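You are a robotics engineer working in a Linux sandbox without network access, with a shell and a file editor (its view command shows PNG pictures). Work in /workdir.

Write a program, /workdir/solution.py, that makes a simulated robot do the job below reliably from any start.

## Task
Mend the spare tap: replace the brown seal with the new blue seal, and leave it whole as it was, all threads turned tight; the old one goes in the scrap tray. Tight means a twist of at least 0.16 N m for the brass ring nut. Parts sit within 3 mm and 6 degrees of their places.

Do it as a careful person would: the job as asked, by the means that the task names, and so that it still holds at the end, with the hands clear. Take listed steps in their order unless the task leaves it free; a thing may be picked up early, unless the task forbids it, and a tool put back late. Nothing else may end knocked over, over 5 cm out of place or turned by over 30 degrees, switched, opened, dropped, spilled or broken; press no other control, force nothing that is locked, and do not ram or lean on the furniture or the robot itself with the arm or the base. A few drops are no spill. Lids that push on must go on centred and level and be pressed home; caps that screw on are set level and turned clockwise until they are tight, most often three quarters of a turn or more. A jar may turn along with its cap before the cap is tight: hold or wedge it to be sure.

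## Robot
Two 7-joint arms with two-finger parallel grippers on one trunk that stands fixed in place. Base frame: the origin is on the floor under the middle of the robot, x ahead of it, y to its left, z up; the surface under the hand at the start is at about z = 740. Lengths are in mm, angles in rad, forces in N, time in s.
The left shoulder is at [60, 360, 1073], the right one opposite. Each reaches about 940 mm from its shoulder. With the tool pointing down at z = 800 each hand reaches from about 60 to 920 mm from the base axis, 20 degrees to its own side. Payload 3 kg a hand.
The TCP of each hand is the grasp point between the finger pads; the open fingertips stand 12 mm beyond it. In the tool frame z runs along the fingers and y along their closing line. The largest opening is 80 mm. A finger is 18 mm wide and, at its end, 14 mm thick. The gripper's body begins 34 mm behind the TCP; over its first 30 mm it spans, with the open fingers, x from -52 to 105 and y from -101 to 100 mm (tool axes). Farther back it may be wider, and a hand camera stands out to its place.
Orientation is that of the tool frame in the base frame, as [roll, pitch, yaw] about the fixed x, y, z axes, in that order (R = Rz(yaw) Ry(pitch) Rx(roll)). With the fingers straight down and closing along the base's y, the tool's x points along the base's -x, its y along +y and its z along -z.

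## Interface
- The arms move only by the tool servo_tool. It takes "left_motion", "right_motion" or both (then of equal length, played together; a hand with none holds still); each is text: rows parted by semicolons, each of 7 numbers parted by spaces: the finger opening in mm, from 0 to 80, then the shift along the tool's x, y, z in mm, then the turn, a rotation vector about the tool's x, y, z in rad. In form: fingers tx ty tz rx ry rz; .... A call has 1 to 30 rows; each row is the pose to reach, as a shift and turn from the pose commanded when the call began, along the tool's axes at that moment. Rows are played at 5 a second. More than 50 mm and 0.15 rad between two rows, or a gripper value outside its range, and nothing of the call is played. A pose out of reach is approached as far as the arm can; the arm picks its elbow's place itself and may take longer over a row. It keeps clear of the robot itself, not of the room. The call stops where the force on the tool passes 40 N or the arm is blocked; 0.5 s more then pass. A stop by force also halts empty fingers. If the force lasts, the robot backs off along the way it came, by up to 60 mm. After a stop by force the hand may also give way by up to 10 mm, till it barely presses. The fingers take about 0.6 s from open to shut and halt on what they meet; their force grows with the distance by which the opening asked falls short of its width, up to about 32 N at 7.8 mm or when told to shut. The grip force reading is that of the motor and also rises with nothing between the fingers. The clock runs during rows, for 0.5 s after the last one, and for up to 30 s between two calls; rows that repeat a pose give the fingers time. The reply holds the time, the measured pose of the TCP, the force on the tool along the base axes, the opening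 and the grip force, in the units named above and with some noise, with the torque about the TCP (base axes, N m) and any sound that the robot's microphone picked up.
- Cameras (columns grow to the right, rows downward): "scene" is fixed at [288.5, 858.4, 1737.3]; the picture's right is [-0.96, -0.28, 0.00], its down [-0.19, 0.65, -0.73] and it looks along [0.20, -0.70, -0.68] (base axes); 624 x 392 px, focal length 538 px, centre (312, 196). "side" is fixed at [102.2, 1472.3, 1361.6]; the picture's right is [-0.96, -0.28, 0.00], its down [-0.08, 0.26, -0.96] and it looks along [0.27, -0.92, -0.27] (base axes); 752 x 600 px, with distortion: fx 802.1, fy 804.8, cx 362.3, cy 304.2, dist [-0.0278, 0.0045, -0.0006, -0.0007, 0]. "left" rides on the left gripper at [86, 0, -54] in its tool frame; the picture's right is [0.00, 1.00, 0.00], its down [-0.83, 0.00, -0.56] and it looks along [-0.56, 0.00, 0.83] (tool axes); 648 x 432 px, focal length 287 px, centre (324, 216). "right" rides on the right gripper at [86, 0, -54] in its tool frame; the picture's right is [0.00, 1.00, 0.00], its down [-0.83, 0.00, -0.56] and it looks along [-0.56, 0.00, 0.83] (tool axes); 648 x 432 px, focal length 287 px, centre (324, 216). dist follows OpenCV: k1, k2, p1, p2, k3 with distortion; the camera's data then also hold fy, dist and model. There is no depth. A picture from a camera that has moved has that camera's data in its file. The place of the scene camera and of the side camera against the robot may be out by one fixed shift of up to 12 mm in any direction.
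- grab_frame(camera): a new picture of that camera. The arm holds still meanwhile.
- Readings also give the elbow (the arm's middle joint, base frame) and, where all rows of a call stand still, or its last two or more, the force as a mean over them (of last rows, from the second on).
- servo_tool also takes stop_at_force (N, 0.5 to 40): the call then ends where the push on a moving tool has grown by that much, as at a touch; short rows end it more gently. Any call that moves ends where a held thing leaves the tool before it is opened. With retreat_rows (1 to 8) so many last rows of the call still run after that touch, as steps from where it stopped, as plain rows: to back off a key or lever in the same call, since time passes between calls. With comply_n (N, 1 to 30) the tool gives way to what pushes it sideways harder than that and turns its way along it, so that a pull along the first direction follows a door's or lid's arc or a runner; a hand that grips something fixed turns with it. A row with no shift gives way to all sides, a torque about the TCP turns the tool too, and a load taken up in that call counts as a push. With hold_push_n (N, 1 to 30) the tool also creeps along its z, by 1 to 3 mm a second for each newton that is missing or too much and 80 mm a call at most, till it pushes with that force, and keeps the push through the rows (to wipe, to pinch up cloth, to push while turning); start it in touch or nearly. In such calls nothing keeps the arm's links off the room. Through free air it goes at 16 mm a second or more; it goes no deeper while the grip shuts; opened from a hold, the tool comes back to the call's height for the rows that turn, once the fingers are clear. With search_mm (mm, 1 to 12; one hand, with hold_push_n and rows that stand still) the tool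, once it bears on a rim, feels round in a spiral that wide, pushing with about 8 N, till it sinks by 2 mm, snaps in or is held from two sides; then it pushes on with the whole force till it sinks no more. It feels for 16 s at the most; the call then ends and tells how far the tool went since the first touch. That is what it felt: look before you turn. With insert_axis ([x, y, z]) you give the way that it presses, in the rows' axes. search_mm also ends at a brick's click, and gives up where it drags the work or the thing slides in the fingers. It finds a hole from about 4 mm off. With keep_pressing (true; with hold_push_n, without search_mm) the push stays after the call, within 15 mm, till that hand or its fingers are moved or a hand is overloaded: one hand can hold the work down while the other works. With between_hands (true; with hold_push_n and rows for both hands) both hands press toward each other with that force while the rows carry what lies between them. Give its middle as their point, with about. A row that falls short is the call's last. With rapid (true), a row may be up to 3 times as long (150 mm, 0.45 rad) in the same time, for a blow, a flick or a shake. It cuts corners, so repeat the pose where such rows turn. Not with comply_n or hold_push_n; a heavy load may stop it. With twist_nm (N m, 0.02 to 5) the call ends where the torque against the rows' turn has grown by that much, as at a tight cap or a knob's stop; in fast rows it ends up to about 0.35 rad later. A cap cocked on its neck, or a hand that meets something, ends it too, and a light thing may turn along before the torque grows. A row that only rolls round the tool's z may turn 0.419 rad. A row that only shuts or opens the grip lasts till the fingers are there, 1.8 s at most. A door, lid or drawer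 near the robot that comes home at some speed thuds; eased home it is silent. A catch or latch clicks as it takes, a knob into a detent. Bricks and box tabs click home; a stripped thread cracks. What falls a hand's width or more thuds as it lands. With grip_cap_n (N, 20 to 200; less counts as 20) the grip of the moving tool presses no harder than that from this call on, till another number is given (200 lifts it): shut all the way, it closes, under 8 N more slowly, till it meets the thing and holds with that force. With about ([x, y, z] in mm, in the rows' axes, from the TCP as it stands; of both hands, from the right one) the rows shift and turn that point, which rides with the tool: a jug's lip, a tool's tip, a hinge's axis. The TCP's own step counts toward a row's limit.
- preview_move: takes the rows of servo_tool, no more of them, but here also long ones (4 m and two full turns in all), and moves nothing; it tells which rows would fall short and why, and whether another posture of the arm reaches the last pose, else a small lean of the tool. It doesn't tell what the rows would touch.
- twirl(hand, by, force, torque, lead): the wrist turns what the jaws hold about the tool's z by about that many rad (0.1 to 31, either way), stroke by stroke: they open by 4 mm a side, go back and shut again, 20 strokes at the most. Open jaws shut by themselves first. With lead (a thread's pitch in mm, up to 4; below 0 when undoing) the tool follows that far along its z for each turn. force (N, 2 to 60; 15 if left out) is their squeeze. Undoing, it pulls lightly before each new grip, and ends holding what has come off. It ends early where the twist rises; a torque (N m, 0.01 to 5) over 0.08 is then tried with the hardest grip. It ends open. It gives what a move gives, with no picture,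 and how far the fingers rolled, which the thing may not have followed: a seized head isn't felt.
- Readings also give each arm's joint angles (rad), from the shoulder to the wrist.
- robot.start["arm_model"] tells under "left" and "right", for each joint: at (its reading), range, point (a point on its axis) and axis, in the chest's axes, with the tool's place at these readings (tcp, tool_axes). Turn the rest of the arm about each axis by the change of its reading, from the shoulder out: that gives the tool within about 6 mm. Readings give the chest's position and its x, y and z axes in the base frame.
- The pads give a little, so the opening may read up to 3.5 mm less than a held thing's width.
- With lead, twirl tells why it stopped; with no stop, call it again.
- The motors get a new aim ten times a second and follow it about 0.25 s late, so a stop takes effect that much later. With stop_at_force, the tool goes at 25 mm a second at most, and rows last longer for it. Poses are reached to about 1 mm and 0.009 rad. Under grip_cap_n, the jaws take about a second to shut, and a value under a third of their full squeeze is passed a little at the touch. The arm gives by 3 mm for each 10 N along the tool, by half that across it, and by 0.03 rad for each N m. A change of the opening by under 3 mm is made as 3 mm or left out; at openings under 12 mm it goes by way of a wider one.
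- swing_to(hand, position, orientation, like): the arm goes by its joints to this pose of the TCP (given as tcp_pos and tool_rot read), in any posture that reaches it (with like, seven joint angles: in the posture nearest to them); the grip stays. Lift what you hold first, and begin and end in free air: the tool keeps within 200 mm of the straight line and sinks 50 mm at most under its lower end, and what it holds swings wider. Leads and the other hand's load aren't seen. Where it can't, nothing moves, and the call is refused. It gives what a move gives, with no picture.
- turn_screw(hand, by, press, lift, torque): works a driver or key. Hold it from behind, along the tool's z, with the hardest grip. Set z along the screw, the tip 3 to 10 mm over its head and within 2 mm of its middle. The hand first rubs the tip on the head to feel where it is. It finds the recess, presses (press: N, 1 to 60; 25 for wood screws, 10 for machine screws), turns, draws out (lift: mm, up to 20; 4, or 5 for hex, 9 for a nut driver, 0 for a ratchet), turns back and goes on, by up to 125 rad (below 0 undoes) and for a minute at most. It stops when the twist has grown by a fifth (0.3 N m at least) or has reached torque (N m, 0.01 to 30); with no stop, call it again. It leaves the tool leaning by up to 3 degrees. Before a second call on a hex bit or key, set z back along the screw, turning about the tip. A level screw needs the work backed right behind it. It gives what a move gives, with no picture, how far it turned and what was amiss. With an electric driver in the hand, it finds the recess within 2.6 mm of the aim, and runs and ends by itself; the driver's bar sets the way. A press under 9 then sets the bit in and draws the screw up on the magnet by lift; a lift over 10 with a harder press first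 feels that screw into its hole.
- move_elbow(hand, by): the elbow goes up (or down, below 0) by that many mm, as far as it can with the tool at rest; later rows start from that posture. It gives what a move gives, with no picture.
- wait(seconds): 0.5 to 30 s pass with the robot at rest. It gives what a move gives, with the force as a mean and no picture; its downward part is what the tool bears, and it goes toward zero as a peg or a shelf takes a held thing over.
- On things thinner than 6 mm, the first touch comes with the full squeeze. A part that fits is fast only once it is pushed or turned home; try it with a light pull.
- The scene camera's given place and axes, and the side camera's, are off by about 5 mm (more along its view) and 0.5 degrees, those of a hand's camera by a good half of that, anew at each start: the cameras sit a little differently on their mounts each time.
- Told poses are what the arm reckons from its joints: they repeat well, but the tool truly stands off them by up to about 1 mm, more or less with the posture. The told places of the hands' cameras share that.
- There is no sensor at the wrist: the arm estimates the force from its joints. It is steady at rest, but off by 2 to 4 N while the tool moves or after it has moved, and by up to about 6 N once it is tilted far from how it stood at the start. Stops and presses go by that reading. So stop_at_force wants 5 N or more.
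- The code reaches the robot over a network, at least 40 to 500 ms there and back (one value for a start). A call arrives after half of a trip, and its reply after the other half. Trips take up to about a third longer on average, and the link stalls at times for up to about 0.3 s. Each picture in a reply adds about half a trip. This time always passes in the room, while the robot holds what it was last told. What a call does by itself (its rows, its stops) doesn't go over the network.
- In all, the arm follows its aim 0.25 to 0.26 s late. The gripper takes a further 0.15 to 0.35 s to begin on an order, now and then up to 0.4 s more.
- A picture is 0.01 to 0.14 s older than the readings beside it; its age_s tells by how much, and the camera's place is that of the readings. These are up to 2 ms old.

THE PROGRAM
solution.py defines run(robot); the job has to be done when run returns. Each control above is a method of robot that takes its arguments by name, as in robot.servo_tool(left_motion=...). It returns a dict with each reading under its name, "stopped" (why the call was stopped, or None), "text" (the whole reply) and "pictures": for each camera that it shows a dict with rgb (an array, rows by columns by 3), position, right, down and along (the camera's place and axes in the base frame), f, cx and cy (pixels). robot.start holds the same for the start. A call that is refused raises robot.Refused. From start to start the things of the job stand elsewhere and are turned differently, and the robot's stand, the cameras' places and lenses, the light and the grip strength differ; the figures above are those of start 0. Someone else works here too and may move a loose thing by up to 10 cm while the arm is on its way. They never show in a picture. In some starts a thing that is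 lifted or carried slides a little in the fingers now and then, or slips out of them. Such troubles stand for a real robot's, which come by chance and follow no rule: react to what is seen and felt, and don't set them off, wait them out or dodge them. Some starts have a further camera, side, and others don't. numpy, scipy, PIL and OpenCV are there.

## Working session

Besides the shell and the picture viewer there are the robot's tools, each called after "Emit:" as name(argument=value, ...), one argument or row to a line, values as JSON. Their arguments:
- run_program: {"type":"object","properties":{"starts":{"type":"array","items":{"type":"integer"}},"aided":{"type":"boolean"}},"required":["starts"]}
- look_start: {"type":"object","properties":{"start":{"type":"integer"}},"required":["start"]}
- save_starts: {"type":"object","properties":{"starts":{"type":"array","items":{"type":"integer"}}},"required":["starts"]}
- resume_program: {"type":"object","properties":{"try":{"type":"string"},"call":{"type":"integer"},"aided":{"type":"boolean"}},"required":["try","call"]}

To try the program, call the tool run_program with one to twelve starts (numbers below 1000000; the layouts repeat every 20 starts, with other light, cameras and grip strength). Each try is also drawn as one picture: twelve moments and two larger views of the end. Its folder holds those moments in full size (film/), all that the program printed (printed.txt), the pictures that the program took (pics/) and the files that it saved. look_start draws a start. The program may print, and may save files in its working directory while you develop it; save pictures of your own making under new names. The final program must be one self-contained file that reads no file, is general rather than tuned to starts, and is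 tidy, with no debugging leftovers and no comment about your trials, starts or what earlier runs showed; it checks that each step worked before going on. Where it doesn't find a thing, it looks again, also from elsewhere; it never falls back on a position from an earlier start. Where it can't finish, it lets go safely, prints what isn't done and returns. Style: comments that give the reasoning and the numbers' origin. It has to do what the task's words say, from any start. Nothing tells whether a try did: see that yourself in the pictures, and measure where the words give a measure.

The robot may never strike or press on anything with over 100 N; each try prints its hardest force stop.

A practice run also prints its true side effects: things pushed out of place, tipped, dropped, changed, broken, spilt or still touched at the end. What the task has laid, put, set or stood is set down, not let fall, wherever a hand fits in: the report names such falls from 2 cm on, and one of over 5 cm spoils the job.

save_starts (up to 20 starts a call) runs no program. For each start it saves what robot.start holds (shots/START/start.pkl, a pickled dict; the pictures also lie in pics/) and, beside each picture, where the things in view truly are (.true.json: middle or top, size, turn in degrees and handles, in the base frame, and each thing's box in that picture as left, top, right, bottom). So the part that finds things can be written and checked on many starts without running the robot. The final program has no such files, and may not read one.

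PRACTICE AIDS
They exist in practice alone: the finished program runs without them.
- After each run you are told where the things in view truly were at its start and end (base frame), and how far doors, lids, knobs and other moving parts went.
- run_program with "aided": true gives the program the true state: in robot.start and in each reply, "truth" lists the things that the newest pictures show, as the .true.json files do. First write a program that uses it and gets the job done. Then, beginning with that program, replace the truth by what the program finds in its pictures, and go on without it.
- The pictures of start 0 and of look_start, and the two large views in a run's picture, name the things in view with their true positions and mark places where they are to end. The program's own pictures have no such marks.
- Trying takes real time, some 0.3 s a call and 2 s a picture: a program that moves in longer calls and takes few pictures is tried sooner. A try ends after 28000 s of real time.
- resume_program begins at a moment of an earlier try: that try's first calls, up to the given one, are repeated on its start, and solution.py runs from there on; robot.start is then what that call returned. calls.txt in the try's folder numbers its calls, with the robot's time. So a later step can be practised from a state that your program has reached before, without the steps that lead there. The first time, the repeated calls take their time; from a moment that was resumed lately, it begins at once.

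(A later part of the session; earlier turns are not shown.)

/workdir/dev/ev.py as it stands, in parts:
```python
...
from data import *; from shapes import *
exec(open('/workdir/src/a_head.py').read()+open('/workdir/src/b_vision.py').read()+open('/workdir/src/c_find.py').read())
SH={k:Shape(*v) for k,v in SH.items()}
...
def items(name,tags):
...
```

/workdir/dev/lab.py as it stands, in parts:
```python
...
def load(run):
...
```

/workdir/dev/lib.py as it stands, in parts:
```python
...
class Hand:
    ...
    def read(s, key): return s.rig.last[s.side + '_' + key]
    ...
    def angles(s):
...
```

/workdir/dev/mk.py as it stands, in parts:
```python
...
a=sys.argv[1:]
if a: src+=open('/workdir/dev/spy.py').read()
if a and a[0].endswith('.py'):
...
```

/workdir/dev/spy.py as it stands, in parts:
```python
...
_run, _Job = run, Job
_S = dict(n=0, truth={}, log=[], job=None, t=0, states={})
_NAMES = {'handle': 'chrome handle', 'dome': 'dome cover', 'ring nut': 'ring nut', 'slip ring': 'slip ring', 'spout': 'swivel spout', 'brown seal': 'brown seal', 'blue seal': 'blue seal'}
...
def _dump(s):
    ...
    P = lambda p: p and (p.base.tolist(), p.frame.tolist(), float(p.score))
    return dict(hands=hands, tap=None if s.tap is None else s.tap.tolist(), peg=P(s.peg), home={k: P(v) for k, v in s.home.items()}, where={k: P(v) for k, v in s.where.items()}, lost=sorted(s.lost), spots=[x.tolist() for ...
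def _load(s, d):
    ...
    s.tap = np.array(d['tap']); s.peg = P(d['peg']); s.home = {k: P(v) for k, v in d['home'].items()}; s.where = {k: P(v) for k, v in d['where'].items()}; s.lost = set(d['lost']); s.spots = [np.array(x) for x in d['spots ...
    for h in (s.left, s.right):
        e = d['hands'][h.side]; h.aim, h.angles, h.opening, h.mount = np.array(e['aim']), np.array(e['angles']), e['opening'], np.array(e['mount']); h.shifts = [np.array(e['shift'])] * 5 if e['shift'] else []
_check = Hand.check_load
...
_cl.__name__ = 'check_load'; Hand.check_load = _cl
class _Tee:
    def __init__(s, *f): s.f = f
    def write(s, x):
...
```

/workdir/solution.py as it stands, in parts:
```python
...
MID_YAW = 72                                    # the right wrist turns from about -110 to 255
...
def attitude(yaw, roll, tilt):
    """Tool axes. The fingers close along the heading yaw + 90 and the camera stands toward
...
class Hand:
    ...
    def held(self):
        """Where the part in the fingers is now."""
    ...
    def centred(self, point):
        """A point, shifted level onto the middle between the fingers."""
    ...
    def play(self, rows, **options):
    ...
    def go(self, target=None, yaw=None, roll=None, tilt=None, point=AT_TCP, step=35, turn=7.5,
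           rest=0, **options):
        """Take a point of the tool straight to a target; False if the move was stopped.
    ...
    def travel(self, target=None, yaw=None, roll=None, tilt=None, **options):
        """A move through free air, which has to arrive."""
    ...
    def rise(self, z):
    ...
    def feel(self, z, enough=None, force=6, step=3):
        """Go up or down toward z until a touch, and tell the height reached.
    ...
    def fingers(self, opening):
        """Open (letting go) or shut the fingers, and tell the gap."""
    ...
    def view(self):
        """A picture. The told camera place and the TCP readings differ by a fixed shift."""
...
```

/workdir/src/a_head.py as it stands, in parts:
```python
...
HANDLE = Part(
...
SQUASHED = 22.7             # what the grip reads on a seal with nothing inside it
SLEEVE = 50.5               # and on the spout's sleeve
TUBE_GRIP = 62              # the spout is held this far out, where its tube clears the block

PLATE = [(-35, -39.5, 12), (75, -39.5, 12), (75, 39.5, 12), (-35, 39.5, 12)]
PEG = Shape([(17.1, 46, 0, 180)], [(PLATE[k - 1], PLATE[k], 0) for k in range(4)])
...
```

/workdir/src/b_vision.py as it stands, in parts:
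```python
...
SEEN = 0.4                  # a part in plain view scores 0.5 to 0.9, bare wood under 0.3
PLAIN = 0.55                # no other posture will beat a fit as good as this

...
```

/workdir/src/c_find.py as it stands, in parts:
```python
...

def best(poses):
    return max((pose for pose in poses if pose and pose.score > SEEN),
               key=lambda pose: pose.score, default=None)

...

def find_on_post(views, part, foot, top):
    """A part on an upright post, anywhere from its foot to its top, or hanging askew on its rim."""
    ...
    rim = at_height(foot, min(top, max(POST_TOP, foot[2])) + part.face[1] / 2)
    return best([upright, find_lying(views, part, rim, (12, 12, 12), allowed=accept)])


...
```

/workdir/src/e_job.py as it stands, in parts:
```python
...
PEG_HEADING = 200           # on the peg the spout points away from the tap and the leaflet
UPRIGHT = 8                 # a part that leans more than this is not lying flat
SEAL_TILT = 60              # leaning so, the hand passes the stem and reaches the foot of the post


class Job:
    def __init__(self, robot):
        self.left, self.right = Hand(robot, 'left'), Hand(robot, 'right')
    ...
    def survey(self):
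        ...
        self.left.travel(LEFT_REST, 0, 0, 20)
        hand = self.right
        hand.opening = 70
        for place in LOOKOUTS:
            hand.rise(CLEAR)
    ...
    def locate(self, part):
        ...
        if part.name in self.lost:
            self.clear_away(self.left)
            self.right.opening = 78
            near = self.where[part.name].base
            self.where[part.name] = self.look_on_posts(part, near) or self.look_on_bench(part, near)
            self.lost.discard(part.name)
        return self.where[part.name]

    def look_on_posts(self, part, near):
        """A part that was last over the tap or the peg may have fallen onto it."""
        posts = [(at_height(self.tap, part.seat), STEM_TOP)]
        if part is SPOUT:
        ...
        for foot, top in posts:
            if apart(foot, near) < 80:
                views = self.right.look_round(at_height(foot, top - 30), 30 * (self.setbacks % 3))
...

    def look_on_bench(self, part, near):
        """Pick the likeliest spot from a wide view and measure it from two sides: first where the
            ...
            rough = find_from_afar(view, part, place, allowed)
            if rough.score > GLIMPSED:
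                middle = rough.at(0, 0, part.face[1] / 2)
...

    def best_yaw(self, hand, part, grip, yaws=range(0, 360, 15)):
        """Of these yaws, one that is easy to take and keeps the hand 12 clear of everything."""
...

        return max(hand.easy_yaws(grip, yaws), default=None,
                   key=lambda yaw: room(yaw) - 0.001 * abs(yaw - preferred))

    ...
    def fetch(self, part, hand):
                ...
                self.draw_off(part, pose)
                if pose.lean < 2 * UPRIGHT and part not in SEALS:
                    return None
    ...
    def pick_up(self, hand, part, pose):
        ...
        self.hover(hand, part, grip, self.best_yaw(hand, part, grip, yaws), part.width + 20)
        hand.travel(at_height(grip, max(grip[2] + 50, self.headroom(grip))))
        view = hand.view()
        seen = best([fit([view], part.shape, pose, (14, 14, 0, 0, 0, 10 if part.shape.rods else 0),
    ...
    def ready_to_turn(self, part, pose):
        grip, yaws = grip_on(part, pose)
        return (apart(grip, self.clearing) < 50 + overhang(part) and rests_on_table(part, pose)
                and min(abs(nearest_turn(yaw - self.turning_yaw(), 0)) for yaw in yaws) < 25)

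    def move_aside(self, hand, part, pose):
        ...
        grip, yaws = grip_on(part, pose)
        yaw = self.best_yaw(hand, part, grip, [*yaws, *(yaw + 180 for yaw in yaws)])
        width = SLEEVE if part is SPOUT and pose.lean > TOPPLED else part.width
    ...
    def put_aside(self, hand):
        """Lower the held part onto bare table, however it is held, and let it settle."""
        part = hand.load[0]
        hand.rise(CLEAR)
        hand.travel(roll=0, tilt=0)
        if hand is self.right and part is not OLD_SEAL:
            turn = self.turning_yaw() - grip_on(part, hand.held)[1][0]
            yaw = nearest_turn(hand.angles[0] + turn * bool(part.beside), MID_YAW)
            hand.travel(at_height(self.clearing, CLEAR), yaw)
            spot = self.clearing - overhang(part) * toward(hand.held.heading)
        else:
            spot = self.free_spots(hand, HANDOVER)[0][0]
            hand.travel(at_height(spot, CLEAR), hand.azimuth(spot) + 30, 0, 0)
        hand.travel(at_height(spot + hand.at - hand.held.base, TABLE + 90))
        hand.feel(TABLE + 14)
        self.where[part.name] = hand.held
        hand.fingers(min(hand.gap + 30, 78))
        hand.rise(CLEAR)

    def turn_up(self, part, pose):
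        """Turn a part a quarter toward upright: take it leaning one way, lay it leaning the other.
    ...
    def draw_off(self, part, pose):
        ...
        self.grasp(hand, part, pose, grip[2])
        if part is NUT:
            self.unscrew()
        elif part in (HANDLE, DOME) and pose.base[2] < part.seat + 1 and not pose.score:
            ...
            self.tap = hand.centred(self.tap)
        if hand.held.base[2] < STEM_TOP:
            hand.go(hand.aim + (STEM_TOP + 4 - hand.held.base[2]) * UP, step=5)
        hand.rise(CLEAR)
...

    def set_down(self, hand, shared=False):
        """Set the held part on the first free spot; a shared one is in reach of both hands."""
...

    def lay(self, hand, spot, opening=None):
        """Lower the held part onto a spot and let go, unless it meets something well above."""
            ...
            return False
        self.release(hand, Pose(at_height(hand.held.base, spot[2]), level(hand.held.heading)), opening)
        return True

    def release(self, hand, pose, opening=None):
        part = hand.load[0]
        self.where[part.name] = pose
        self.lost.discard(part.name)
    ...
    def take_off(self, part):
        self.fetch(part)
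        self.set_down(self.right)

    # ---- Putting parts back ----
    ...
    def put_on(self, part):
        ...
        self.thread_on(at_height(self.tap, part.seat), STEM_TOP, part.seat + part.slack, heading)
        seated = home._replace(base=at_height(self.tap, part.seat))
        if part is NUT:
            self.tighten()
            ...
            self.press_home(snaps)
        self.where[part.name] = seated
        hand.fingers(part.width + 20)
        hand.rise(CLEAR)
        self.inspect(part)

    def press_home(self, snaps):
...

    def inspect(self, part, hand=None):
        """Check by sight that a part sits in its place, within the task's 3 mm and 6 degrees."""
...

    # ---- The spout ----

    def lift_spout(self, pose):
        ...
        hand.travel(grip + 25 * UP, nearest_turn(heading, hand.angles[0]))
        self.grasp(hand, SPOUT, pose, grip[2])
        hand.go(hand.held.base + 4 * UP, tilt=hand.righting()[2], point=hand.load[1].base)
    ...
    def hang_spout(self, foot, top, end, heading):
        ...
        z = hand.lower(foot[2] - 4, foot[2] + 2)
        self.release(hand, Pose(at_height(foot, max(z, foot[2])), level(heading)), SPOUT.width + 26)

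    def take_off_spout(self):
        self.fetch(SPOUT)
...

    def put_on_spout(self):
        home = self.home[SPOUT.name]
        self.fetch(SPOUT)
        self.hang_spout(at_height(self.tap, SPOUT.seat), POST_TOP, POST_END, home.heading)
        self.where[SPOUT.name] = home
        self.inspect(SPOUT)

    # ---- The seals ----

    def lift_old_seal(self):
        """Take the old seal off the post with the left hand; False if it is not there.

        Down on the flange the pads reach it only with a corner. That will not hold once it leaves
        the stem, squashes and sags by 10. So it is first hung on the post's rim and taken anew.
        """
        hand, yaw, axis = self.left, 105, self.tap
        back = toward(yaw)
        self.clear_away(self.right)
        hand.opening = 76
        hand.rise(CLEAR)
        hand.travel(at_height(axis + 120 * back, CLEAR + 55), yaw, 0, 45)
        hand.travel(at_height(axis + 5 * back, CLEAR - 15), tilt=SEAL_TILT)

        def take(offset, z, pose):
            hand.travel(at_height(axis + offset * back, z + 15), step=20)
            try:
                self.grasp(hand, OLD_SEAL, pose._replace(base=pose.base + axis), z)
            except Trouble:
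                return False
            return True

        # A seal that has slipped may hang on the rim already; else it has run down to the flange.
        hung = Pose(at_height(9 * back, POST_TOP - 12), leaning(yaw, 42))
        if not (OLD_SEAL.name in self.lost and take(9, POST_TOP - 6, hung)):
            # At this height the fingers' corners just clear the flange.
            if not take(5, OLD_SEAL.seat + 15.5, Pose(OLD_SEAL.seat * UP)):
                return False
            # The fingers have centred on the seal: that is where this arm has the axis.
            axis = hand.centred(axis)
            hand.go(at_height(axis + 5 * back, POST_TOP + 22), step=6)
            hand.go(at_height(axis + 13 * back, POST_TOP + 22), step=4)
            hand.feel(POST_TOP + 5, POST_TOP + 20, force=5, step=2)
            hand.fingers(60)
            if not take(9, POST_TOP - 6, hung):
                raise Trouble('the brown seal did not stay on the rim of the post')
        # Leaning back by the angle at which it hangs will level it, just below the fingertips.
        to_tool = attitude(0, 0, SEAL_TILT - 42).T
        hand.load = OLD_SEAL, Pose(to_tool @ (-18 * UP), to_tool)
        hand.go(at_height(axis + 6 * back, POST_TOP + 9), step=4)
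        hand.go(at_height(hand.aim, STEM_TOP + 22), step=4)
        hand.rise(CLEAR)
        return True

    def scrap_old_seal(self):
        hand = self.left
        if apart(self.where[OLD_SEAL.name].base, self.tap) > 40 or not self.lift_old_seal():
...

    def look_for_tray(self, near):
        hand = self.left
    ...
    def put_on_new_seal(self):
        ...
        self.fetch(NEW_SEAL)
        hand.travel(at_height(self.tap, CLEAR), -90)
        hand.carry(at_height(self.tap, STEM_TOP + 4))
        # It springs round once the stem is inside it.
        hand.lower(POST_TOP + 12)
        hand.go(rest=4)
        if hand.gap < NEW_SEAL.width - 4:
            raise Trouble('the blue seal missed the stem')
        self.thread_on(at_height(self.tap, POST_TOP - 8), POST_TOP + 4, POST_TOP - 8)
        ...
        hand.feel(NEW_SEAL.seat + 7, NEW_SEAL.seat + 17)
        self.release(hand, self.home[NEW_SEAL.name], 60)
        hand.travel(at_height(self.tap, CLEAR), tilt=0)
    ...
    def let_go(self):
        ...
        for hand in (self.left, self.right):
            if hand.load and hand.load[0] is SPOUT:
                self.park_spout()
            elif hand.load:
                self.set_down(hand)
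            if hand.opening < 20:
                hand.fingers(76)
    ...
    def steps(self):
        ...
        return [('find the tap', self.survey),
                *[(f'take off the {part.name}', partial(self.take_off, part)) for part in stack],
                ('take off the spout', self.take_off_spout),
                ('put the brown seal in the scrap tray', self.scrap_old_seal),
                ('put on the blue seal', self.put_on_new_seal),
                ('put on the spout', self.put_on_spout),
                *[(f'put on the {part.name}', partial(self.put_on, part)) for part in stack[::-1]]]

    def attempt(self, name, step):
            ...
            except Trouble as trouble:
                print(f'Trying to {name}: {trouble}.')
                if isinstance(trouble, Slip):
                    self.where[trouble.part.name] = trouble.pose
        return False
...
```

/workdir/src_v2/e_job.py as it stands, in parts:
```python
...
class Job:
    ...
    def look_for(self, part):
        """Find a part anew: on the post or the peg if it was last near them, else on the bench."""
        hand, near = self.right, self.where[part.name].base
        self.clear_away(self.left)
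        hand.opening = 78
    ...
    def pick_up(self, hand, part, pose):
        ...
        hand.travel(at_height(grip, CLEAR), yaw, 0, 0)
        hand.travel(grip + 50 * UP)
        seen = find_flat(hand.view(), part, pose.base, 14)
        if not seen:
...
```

```bash
cd /workdir; python - <<'E'
p='/workdir/src/a_head.py'; s=open(p).read()
s=s.replace("SLEEVE = 50.5 ","GENTLE = 43                 # an opening that holds a seal and leaves it nearly round\nSLEEVE = 50.5 ")
s=s.replace("PLATE = [(-35,","ASKEW, TOPPLED = 12, 35     # leans beyond which a part is not lying flat, or not standing at all\n\nPLATE = [(-35,")
open(p,'w').write(s)

p='/workdir/src/b_vision.py'; s=open(p).read()
s=s.replace("PLAIN = 0.55 ","GLIMPSED = 0.3              # enough for a closer look, or with a colour that nothing else has\nPLAIN = 0.55 ")
open(p,'w').write(s)

p='/workdir/src/c_find.py'; s=open(p).read()
s=s.replace('''def best(poses):
    return max((pose for pose in poses if pose and pose.score > SEEN),''','''def best(poses, least=SEEN):
    return max((pose for pose in poses if pose and pose.score > least),''')
s=s.replace('''    return best([upright, find_lying(views, part, rim, (12, 12, 12), allowed=accept)])
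''','''    return best([upright, find_lying(views, part, rim, (12, 12, 12), allowed=accept)],
                GLIMPSED if part is NEW_SEAL else SEEN)
''')
s=s.replace('''def find_on_post(''','''def sight_box(view, point, reach):
    """The middle, spread and axes of a search round a line of sight. One view does not tell
    whether a thing lies on the table or on the block, so the search spans both heights."""
    middle = view.on_level(view.project(point), TABLE + 28)
    ray = view.eye - middle
    return middle, (reach, reach, 24), np.c_[np.eye(3)[:, :2], ray / ray[2]]


def find_from_afar(view, part, place, allowed):
    """The likeliest pose of a part round a place; the new seal gives itself away by its colour."""
    if part is NEW_SEAL:
        boxes = [sight_box(view, view.on_level(blob.mean(0), RAILS), 14)
                 for blob in blobs(tints(view)[1], 60)]
    else:
        boxes = [sight_box(view, at_height(place, TABLE + 28), 110)]
    return best((find_lying([view], part, *box, allowed) for box in boxes), GLIMPSED)


def settled(pose):
    """A pose that is nearly flat on one of the level faces of the bench, made exact."""
    floor = min((TABLE, TRAY_FLOOR, RAILS, BLOCK_TOP), key=lambda z: abs(z - pose.base[2]))
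    if pose.lean > ASKEW / 2 or abs(floor - pose.base[2]) > 4:
        return pose
    return Pose(at_height(pose.base, floor), level(pose.heading), pose.score)


def find_on_post(''')
open(p,'w').write(s)

p='/workdir/src/e_job.py'; s=open(p).read()
s=s.replace("UPRIGHT = 8                 # a part that leans more than this is not lying flat\n","")
s=s.replace('''class Job:
''','''ANY_YAW = range(0, 360, 15)


def grip_on(part, pose):
    """Where to take a part from above, and the yaws from which the work can go on.

    The fingers close along a level diameter, with the camera on the side that the top leans to.
    They take a toppled handle or spout by the rim of its underside, clear of the lever or tube.
    """
    if part is SPOUT and pose.lean < TOPPLED:
        return pose.at(TUBE_GRIP, 0, part.hold), [pose.heading]
    if part is HANDLE and pose.lean < TOPPLED:
        return pose.at(0, 0, part.hold), [pose.heading + 180]
    if pose.lean < ASKEW:
        return pose.at(0, 0, part.hold), ANY_YAW
    grip = pose.at(0, 0, -1 if part.shape.rods else part.face[1] / 2)
    if pose.lean < 180 - TOPPLED:
        return grip, [heading_of(pose.axis) + 180]
    return grip, [pose.heading + 90, pose.heading - 90] if part.shape.rods else ANY_YAW


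def both_ways(yaws):
    return [yaw + turn for turn in (0, 180) for yaw in yaws]


def stands(part, pose):
    """Whether a part can be taken as for mounting it. The spout always tips onto its nozzle."""
    if part is SPOUT:
        return pose.lean < TOPPLED and abs(np.degrees(pose.frame[2, 1])) < ASKEW
    return pose.lean < ASKEW / 2


def overhang(part):
    """How far the middle of a part's length is from its axis."""
    return max((end[0] for _, end, _ in part.shape.rods), default=0) / 2


class Job:
''').replace("SEAL_TILT = 60              # leaning so, the hand passes the stem and reaches the foot of the post\n\n\nANY_YAW","SEAL_TILT = 60              # leaning so, the hand passes the stem and reaches the foot of the post\nANY_YAW")
s=s.replace('''            self.clear_away(self.left)
            self.right.opening = 78
            near = self.where[part.name].base
            self.where[part.name] = self.look_on_posts(part, near) or self.look_on_bench(part, near)
''','''            self.where[part.name] = self.look_on_posts(part) or self.look_on_bench(part)
''')
s=s.replace('''    def look_on_posts(self, part, near):
        """A part that was last over the tap or the peg may have fallen onto it."""
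''','''    def look_on_posts(self, part):
        """A part that was last over the tap or the peg may have fallen onto it."""
        self.clear_away(self.left)
        self.right.opening = 78
''').replace("if apart(foot, near) < 80:","if apart(foot, self.where[part.name].base) < 80:")
s=s.replace("def look_on_bench(self, part, near):","def look_on_bench(self, part):").replace('''        hand = self.right
        ruled_out =''','''        hand, near = self.right, self.where[part.name].base
        ruled_out =''').replace("if rough.score > GLIMPSED:","if rough:")
s=s.replace("def best_yaw(self, hand, part, grip, yaws=range(0, 360, 15)):","def best_yaw(self, hand, part, grip, yaws):").replace("hand.easy_yaws(grip, yaws), default=None,\n                   key","hand.easy_yaws(grip, yaws),\n                   key")
s=s.replace("if pose.lean < 2 * UPRIGHT and part not in SEALS:","if pose.lean < ASKEW and part not in SEALS:")
s=s.replace("        hand.travel(at_height(grip, max(grip[2] + 50, self.headroom(grip))))\n","        hand.travel(grip + 50 * UP)\n")
s=s.replace("(apart(grip, self.clearing) < 50 + overhang(part) and rests_on_table(part, pose)\n","(apart(grip, self.clearing) < 50 + overhang(part)\n")
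s=s.replace("[*yaws, *(yaw + 180 for yaw in yaws)]","both_ways(yaws)")
a=s.index("        part = hand.load[0]\n        hand.rise(CLEAR)\n        hand.travel(roll=0"); b=s.index("    def turn_up(")
s=s[:a]+'''        part = hand.load[0]
        hand.rise(CLEAR)
        if hand is self.right and part is not OLD_SEAL:
            facing = any(abs(nearest_turn(yaw - hand.angles[0], 0)) < 90
                         for yaw in grip_on(part, hand.held)[1])
            spot, yaw = self.clearing, self.turning_yaw() + (0 if facing else 180)
        else:
            spot = self.free_spots(hand, HANDOVER)[0][0]
            yaw = hand.azimuth(spot) + 30
        hand.travel(at_height(spot, CLEAR), yaw, 0, 0)
        hand.travel(at_height(spot + hand.at - hand.held.at(overhang(part), 0, 0), TABLE + 90))
        hand.feel(TABLE + 14)
        self.where[part.name] = hand.held
        hand.fingers(78)
        hand.rise(CLEAR)

'''+s[b:]
a=s.index("        hand = self.right\n        hand.opening = part.width + 20\n        yaw = (pose.heading + 180 if part is HANDLE"); b=s.index("        if part is NUT:\n            self.unscrew()")
s=s[:a]+'''        hand, (grip, yaws) = self.right, grip_on(part, pose)
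        # Lower than this, the palm would come down on the stem.
        grip[2] = max(grip[2], STEM_TOP - 33)
        yaw = self.tap_yaw() if yaws is ANY_YAW else self.best_yaw(hand, part, grip, both_ways(yaws))
        self.hover(hand, part, grip, yaw, part.width + 20)
        hand.travel(grip + 20 * UP)
        self.grasp(hand, part, pose, grip[2])
'''+s[b:]
s=s.replace('''        if hand.held.base[2] < STEM_TOP:
            hand.go(''','''        if hand.held.base[2] < STEM_TOP and part not in SEALS:
            hand.go(''')
a=s.index("    def set_down(self"); b=s.index("    def lay(self")
s=s[:a]+'''    def park(self):
        """Set the part that the right hand holds on the first free parking spot."""
        hand, part = self.right, self.right.load[0]
        taken = np.array([pose.base for name, pose in self.where.items() if name != part.name])
        for spot in self.spots:
            if apart(taken, spot).min() > 60:
                hand.rise(CLEAR)
                hand.travel(at_height(spot, CLEAR), PARKING_YAW)
                if self.lay(hand, spot):
                    return
        raise Trouble(f'there is no free place for the {part.name}')

'''+s[b:]
s=s.replace('''        self.fetch(part)
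        self.set_down(self.right)
''','''        self.fetch(part, self.right)
        if part is SPOUT:
            self.hang_spout(at_height(self.peg.base, PEG_PLATE), PEG_TOP, PEG_END, PEG_HEADING)
        else:
            self.park()
''')
s=s.replace('''        self.fetch(part)
        snaps''','''        self.fetch(part, hand)
        snaps''')
s=s.replace('''        seated = home._replace(base=at_height(self.tap, part.seat))
''','').replace('''        self.where[part.name] = seated
        hand.fingers(part.width + 20)
        hand.rise(CLEAR)
        self.inspect(part)
''','''        self.release(hand, self.seated(part), part=part)
        self.inspect(part)
''')
s=s.replace('''    def release(self, hand, pose, opening=None):
        part = hand.load[0]
''','''    def release(self, hand, part, pose, opening=None):
''').replace("self.release(hand, self.seated(part), part=part)","self.release(hand, part, self.seated(part))")
s=s.replace('''        self.release(hand, Pose(at_height(hand.held.base, spot[2]), level(hand.held.heading)), opening)
''','''        pose = Pose(at_height(hand.held.base, spot[2]), level(hand.held.heading))
        self.release(hand, hand.load[0], pose, opening)
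''')
s=s.replace("self.release(hand, Pose(at_height(foot, max(z, foot[2])), level(heading)), SPOUT.width + 26)","self.release(hand, SPOUT, Pose(at_height(foot, max(z, foot[2])), level(heading)), 45)")
a=s.index("    def inspect(self"); b=s.index("    # ---- The spout ----")
s=s[:a]+'''    def seated(self, part):
        return self.home[part.name]._replace(base=at_height(self.tap, part.seat))

    def inspect(self, part):
        """Check by sight that a part sits in its place; in doubt, look for it from other sides."""
        home = self.seated(part)

        def in_place(pose):
            turned = abs(nearest_turn(pose.heading - home.heading, 0)) if part is HANDLE else 0
            return (self.on_tap(pose) and max(pose.lean, turned) < 7
                    and pose.base[2] < part.seat + part.slack + 3)

        spread = (1, 1, 8, 6, 6, 8 if part.shape.rods else 0)
        seen = confirm(self.right.view(), part.shape, home, spread)
        if seen.score < GLIMPSED or not in_place(seen):
            self.lost.add(part.name)
            if not in_place(self.locate(part)):
                raise Trouble(f'the {part.name} does not sit in its place')
        self.where[part.name] = home

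'''+s[b:]
a=s.index("        hand = self.right\n        hand.opening = SPOUT.width + 26"); b=s.index("        self.grasp(hand, SPOUT, pose, grip[2])")
s=s[:a]+'''        hand, grip = self.right, grip_on(SPOUT, pose)[0]
        self.hover(hand, SPOUT, grip, nearest_turn(pose.heading, MID_YAW), 45)
        # It may have swivelled. The tube's weight cocks the sleeve by the 2 degrees of its play.
        heading = with_heading([hand.view()], SPOUT, pose, 15).heading
        if abs(nearest_turn(heading - pose.heading, 0)) < 5:
            heading = pose.heading
        dip = max(2, -np.degrees(np.arcsin(pose.frame[2, 0])))
        pose = Pose(pose.base, leaning(heading, dip))
        grip = pose.at(TUBE_GRIP, 0, SPOUT.hold + 2)
        hand.travel(grip + 25 * UP, nearest_turn(heading, hand.angles[0]), 0, dip - 2)
'''+s[b:]
a=s.index("    def take_off_spout(self):"); b=s.index("    # ---- The seals ----")
s=s[:a]+'''    def put_on_spout(self):
        home = self.seated(SPOUT)
        self.fetch(SPOUT, self.right)
        self.hang_spout(home.base, POST_TOP, POST_END, home.heading)
        self.inspect(SPOUT)

    def swing_spout_back(self):
        """Tightening the nut drags the spout round a little; shut on its tube, the fingers
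        centre it where it stood."""
        hand, home = self.right, self.seated(SPOUT)
        grip = home.at(115, 0, 59)
        self.hover(hand, SPOUT, grip, nearest_turn(home.heading + 180, MID_YAW), 78)
        hand.travel(grip + 30 * UP)
        self.grasp(hand, SPOUT, home, grip[2])
        self.release(hand, SPOUT, home, 45)

'''+s[b:]
a=s.index("        hand, yaw, axis = self.left, 105, self.tap"); b=s.index("    def look_for_tray(self")
s=s[:a]+'''        hand, yaw, axis = self.left, 105, self.tap
        back = toward(yaw)
        self.clear_away(self.right)
        hand.opening = 76
        hand.rise(CLEAR)
        hand.travel(at_height(axis + 120 * back, CLEAR + 55), yaw, 0, 45)
        hand.travel(at_height(axis + 5 * back, CLEAR - 15), tilt=SEAL_TILT)
        # At this height the fingers' corners just clear the flange.
        hand.travel(at_height(hand.aim, OLD_SEAL.seat + 30), step=20)
        try:
            self.grasp(hand, OLD_SEAL, self.seated(OLD_SEAL), OLD_SEAL.seat + 15.5)
        except Trouble:
            return False
        # The fingers have centred on the seal: that is where this arm has the axis.
        axis = hand.centred(axis)
        hand.go(at_height(axis + 5 * back, POST_TOP + 22), step=6)
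        hand.go(at_height(axis + 13 * back, POST_TOP + 22), step=4)
        hand.feel(POST_TOP + 5, POST_TOP + 20, force=5, step=2)
        hand.fingers(60)
        hung = Pose(at_height(axis + 9 * back, POST_TOP - 12), leaning(yaw, 42))
        hand.travel(at_height(hung.base, POST_TOP + 9))
        self.grasp(hand, OLD_SEAL, hung, POST_TOP - 6)
        # Leaning back by the angle at which it hangs will level it, just below the fingertips.
        to_tool = attitude(0, 0, SEAL_TILT - 42).T
        hand.load = OLD_SEAL, Pose(to_tool @ (-18 * UP), to_tool)
        hand.go(at_height(axis + 6 * back, POST_TOP + 9), step=4)
        # From here on briskly: sagging back onto the stem, it would jump round and jam on a finger.
        hand.rise(CLEAR)
        return True

    def may_be_on_flange(self):
        """Brown on brass is easier felt than seen, but a seal that hangs on the rim shows well."""
        if apart(self.where[OLD_SEAL.name].base, self.tap) > 80:
            return False
        pose = OLD_SEAL.name in self.lost and self.look_on_posts(OLD_SEAL)
        return not pose or pose.lean < ASKEW

    def scrap_old_seal(self):
        hand = self.left
        self.clear_away(self.right)
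        self.look_for_tray()
        if not (self.may_be_on_flange() and self.lift_old_seal()):
            pose = self.locate(OLD_SEAL)
            if apart(pose.base, self.tray) < 48 and pose.base[2] < TRAY_RIM - 10:
                return
            self.fetch(OLD_SEAL, hand)
        # The tray is loose, so make sure that it is still there.
        for _ in range(3):
            hand.carry(self.tray + 110 * UP)
            seen = find_tray(hand.view())
            if seen is not None and apart(seen, self.tray) < 15:
                break
            self.look_for_tray()
        if not self.lay(hand, self.tray, 56):
            raise Trouble('something is in the way over the scrap tray')
        if fit([hand.view()], OLD_SEAL.shape, Pose(self.tray), (20, 20, 8, 0, 0, 0)).score < GLIMPSED:
            self.lost.add(OLD_SEAL.name)
            raise Trouble('the brown seal does not show in the tray')

'''+s[b:]
a=s.index("    def look_for_tray(self"); b=s.index("        hand.travel(at_height(self.tap, CLEAR), -90)")
s=s[:a]+'''    def look_for_tray(self):
        near = self.tap + [50, 200, 0] if self.tray is None else self.tray
        for x, y in [(-40, 0), (-100, 100), (-100, -150), (-250, 0)]:
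            tray = find_tray(self.left.look_down(near + [x, y, 0], 105))
            if tray is not None:
                self.tray = tray
                return
        raise Trouble('the scrap tray is not to be seen')

    def put_on_new_seal(self):
        """Thread the new seal on from above, then lean the hand over to take it down the post."""
        hand, pose = self.right, self.locate(NEW_SEAL)
        if self.on_tap(pose) and pose.base[2] < POST_TOP - 25:
            return                      # it has slipped, and run down the post by itself
        self.fetch(NEW_SEAL, hand)
'''+s[b:]
s=s.replace('''        # It springs round once the stem is inside it.
        hand.lower(POST_TOP + 12)
        hand.go(rest=4)
        if hand.gap < NEW_SEAL.width - 4:
''','''        # With the stem inside, it stays round under the full grip.
        hand.lower(POST_TOP + 12)
        if hand.fingers(0) < NEW_SEAL.width - 4:
''')
s=s.replace("self.release(hand, self.home[NEW_SEAL.name], 60)","self.release(hand, NEW_SEAL, self.seated(NEW_SEAL), 60)")
s=s.replace('''            if hand.load and hand.load[0] is SPOUT:
                self.park_spout()
            elif hand.load:
                self.set_down(hand)
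''','''            if hand.load:
                self.put_aside(hand)
''')
s=s.replace('''                *[(f'take off the {part.name}', partial(self.take_off, part)) for part in stack],
                ('take off the spout', self.take_off_spout),
''','''                *[(f'take off the {part.name}', partial(self.take_off, part))
                  for part in (*stack, SPOUT)],
''').replace('''for part in stack[::-1]]]
''','''for part in stack[::-1]],
                ('swing the spout back', self.swing_spout_back)]
''')
s=s.replace('''                print(f'Trying to {name}: {trouble}.')
''','''                print(f'Trying to {name}: {trouble}.')
                self.setbacks += 1
''')
open(p,'w').write(s)

p='/workdir/dev/spy.py'; s=open(p).read()
s=s.replace("spots=[x.tolist() for x in s.spots])","spots=[x.tolist() for x in s.spots], clearing=None if s.clearing is None else s.clearing.tolist(), tray=None if s.tray is None else s.tray.tolist())")
s=s.replace("    for h in (s.left, s.right):\n        e = d['hands']","    s.clearing = np.array(d.get('clearing') or at_height(s.tap + [*CLEARING[0], 0], TABLE)); s.tray = d.get('tray') and np.array(d['tray'])\n    for h in (s.left, s.right):\n        e = d['hands']")
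s=s.replace('''class _Tee:''','''_loc = _Job.locate
def _lo(job, part):
    was = part.name in job.lost; p = _loc(job, part)
    if was:
        t = [v for k, v in _S['truth'].items() if _NAMES[part.name] in k]; t = t[0] if t else dict(centre=[0, 0, 0], tilt=-1, yaw=0)
        c = p.at(*{'handle': [37.2, 0, 18.3], 'spout': [78, 0, 41.5]}.get(part.name, [0, 0, part.face[1] / 2]))
        print('  @%d %s at %s err %s lean %.0f/%d head %.0f/%d score %.2f' % (_S['n'], part.name, np.round(p.base - job.tap), c - t['centre'], p.lean, t['tilt'], p.heading, t['yaw'], p.score))
    return p
_lo.__name__ = 'locate'; _Job.locate = _lo
class _Tee:''')
open(p,'w').write(s)
E
python dev/mk.py spy; python -m pyflakes solution.py 2>/dev/null | head; python dev/mk.py 046_start9 "put on the handle"
```

```text
call 278 put on the handle
```

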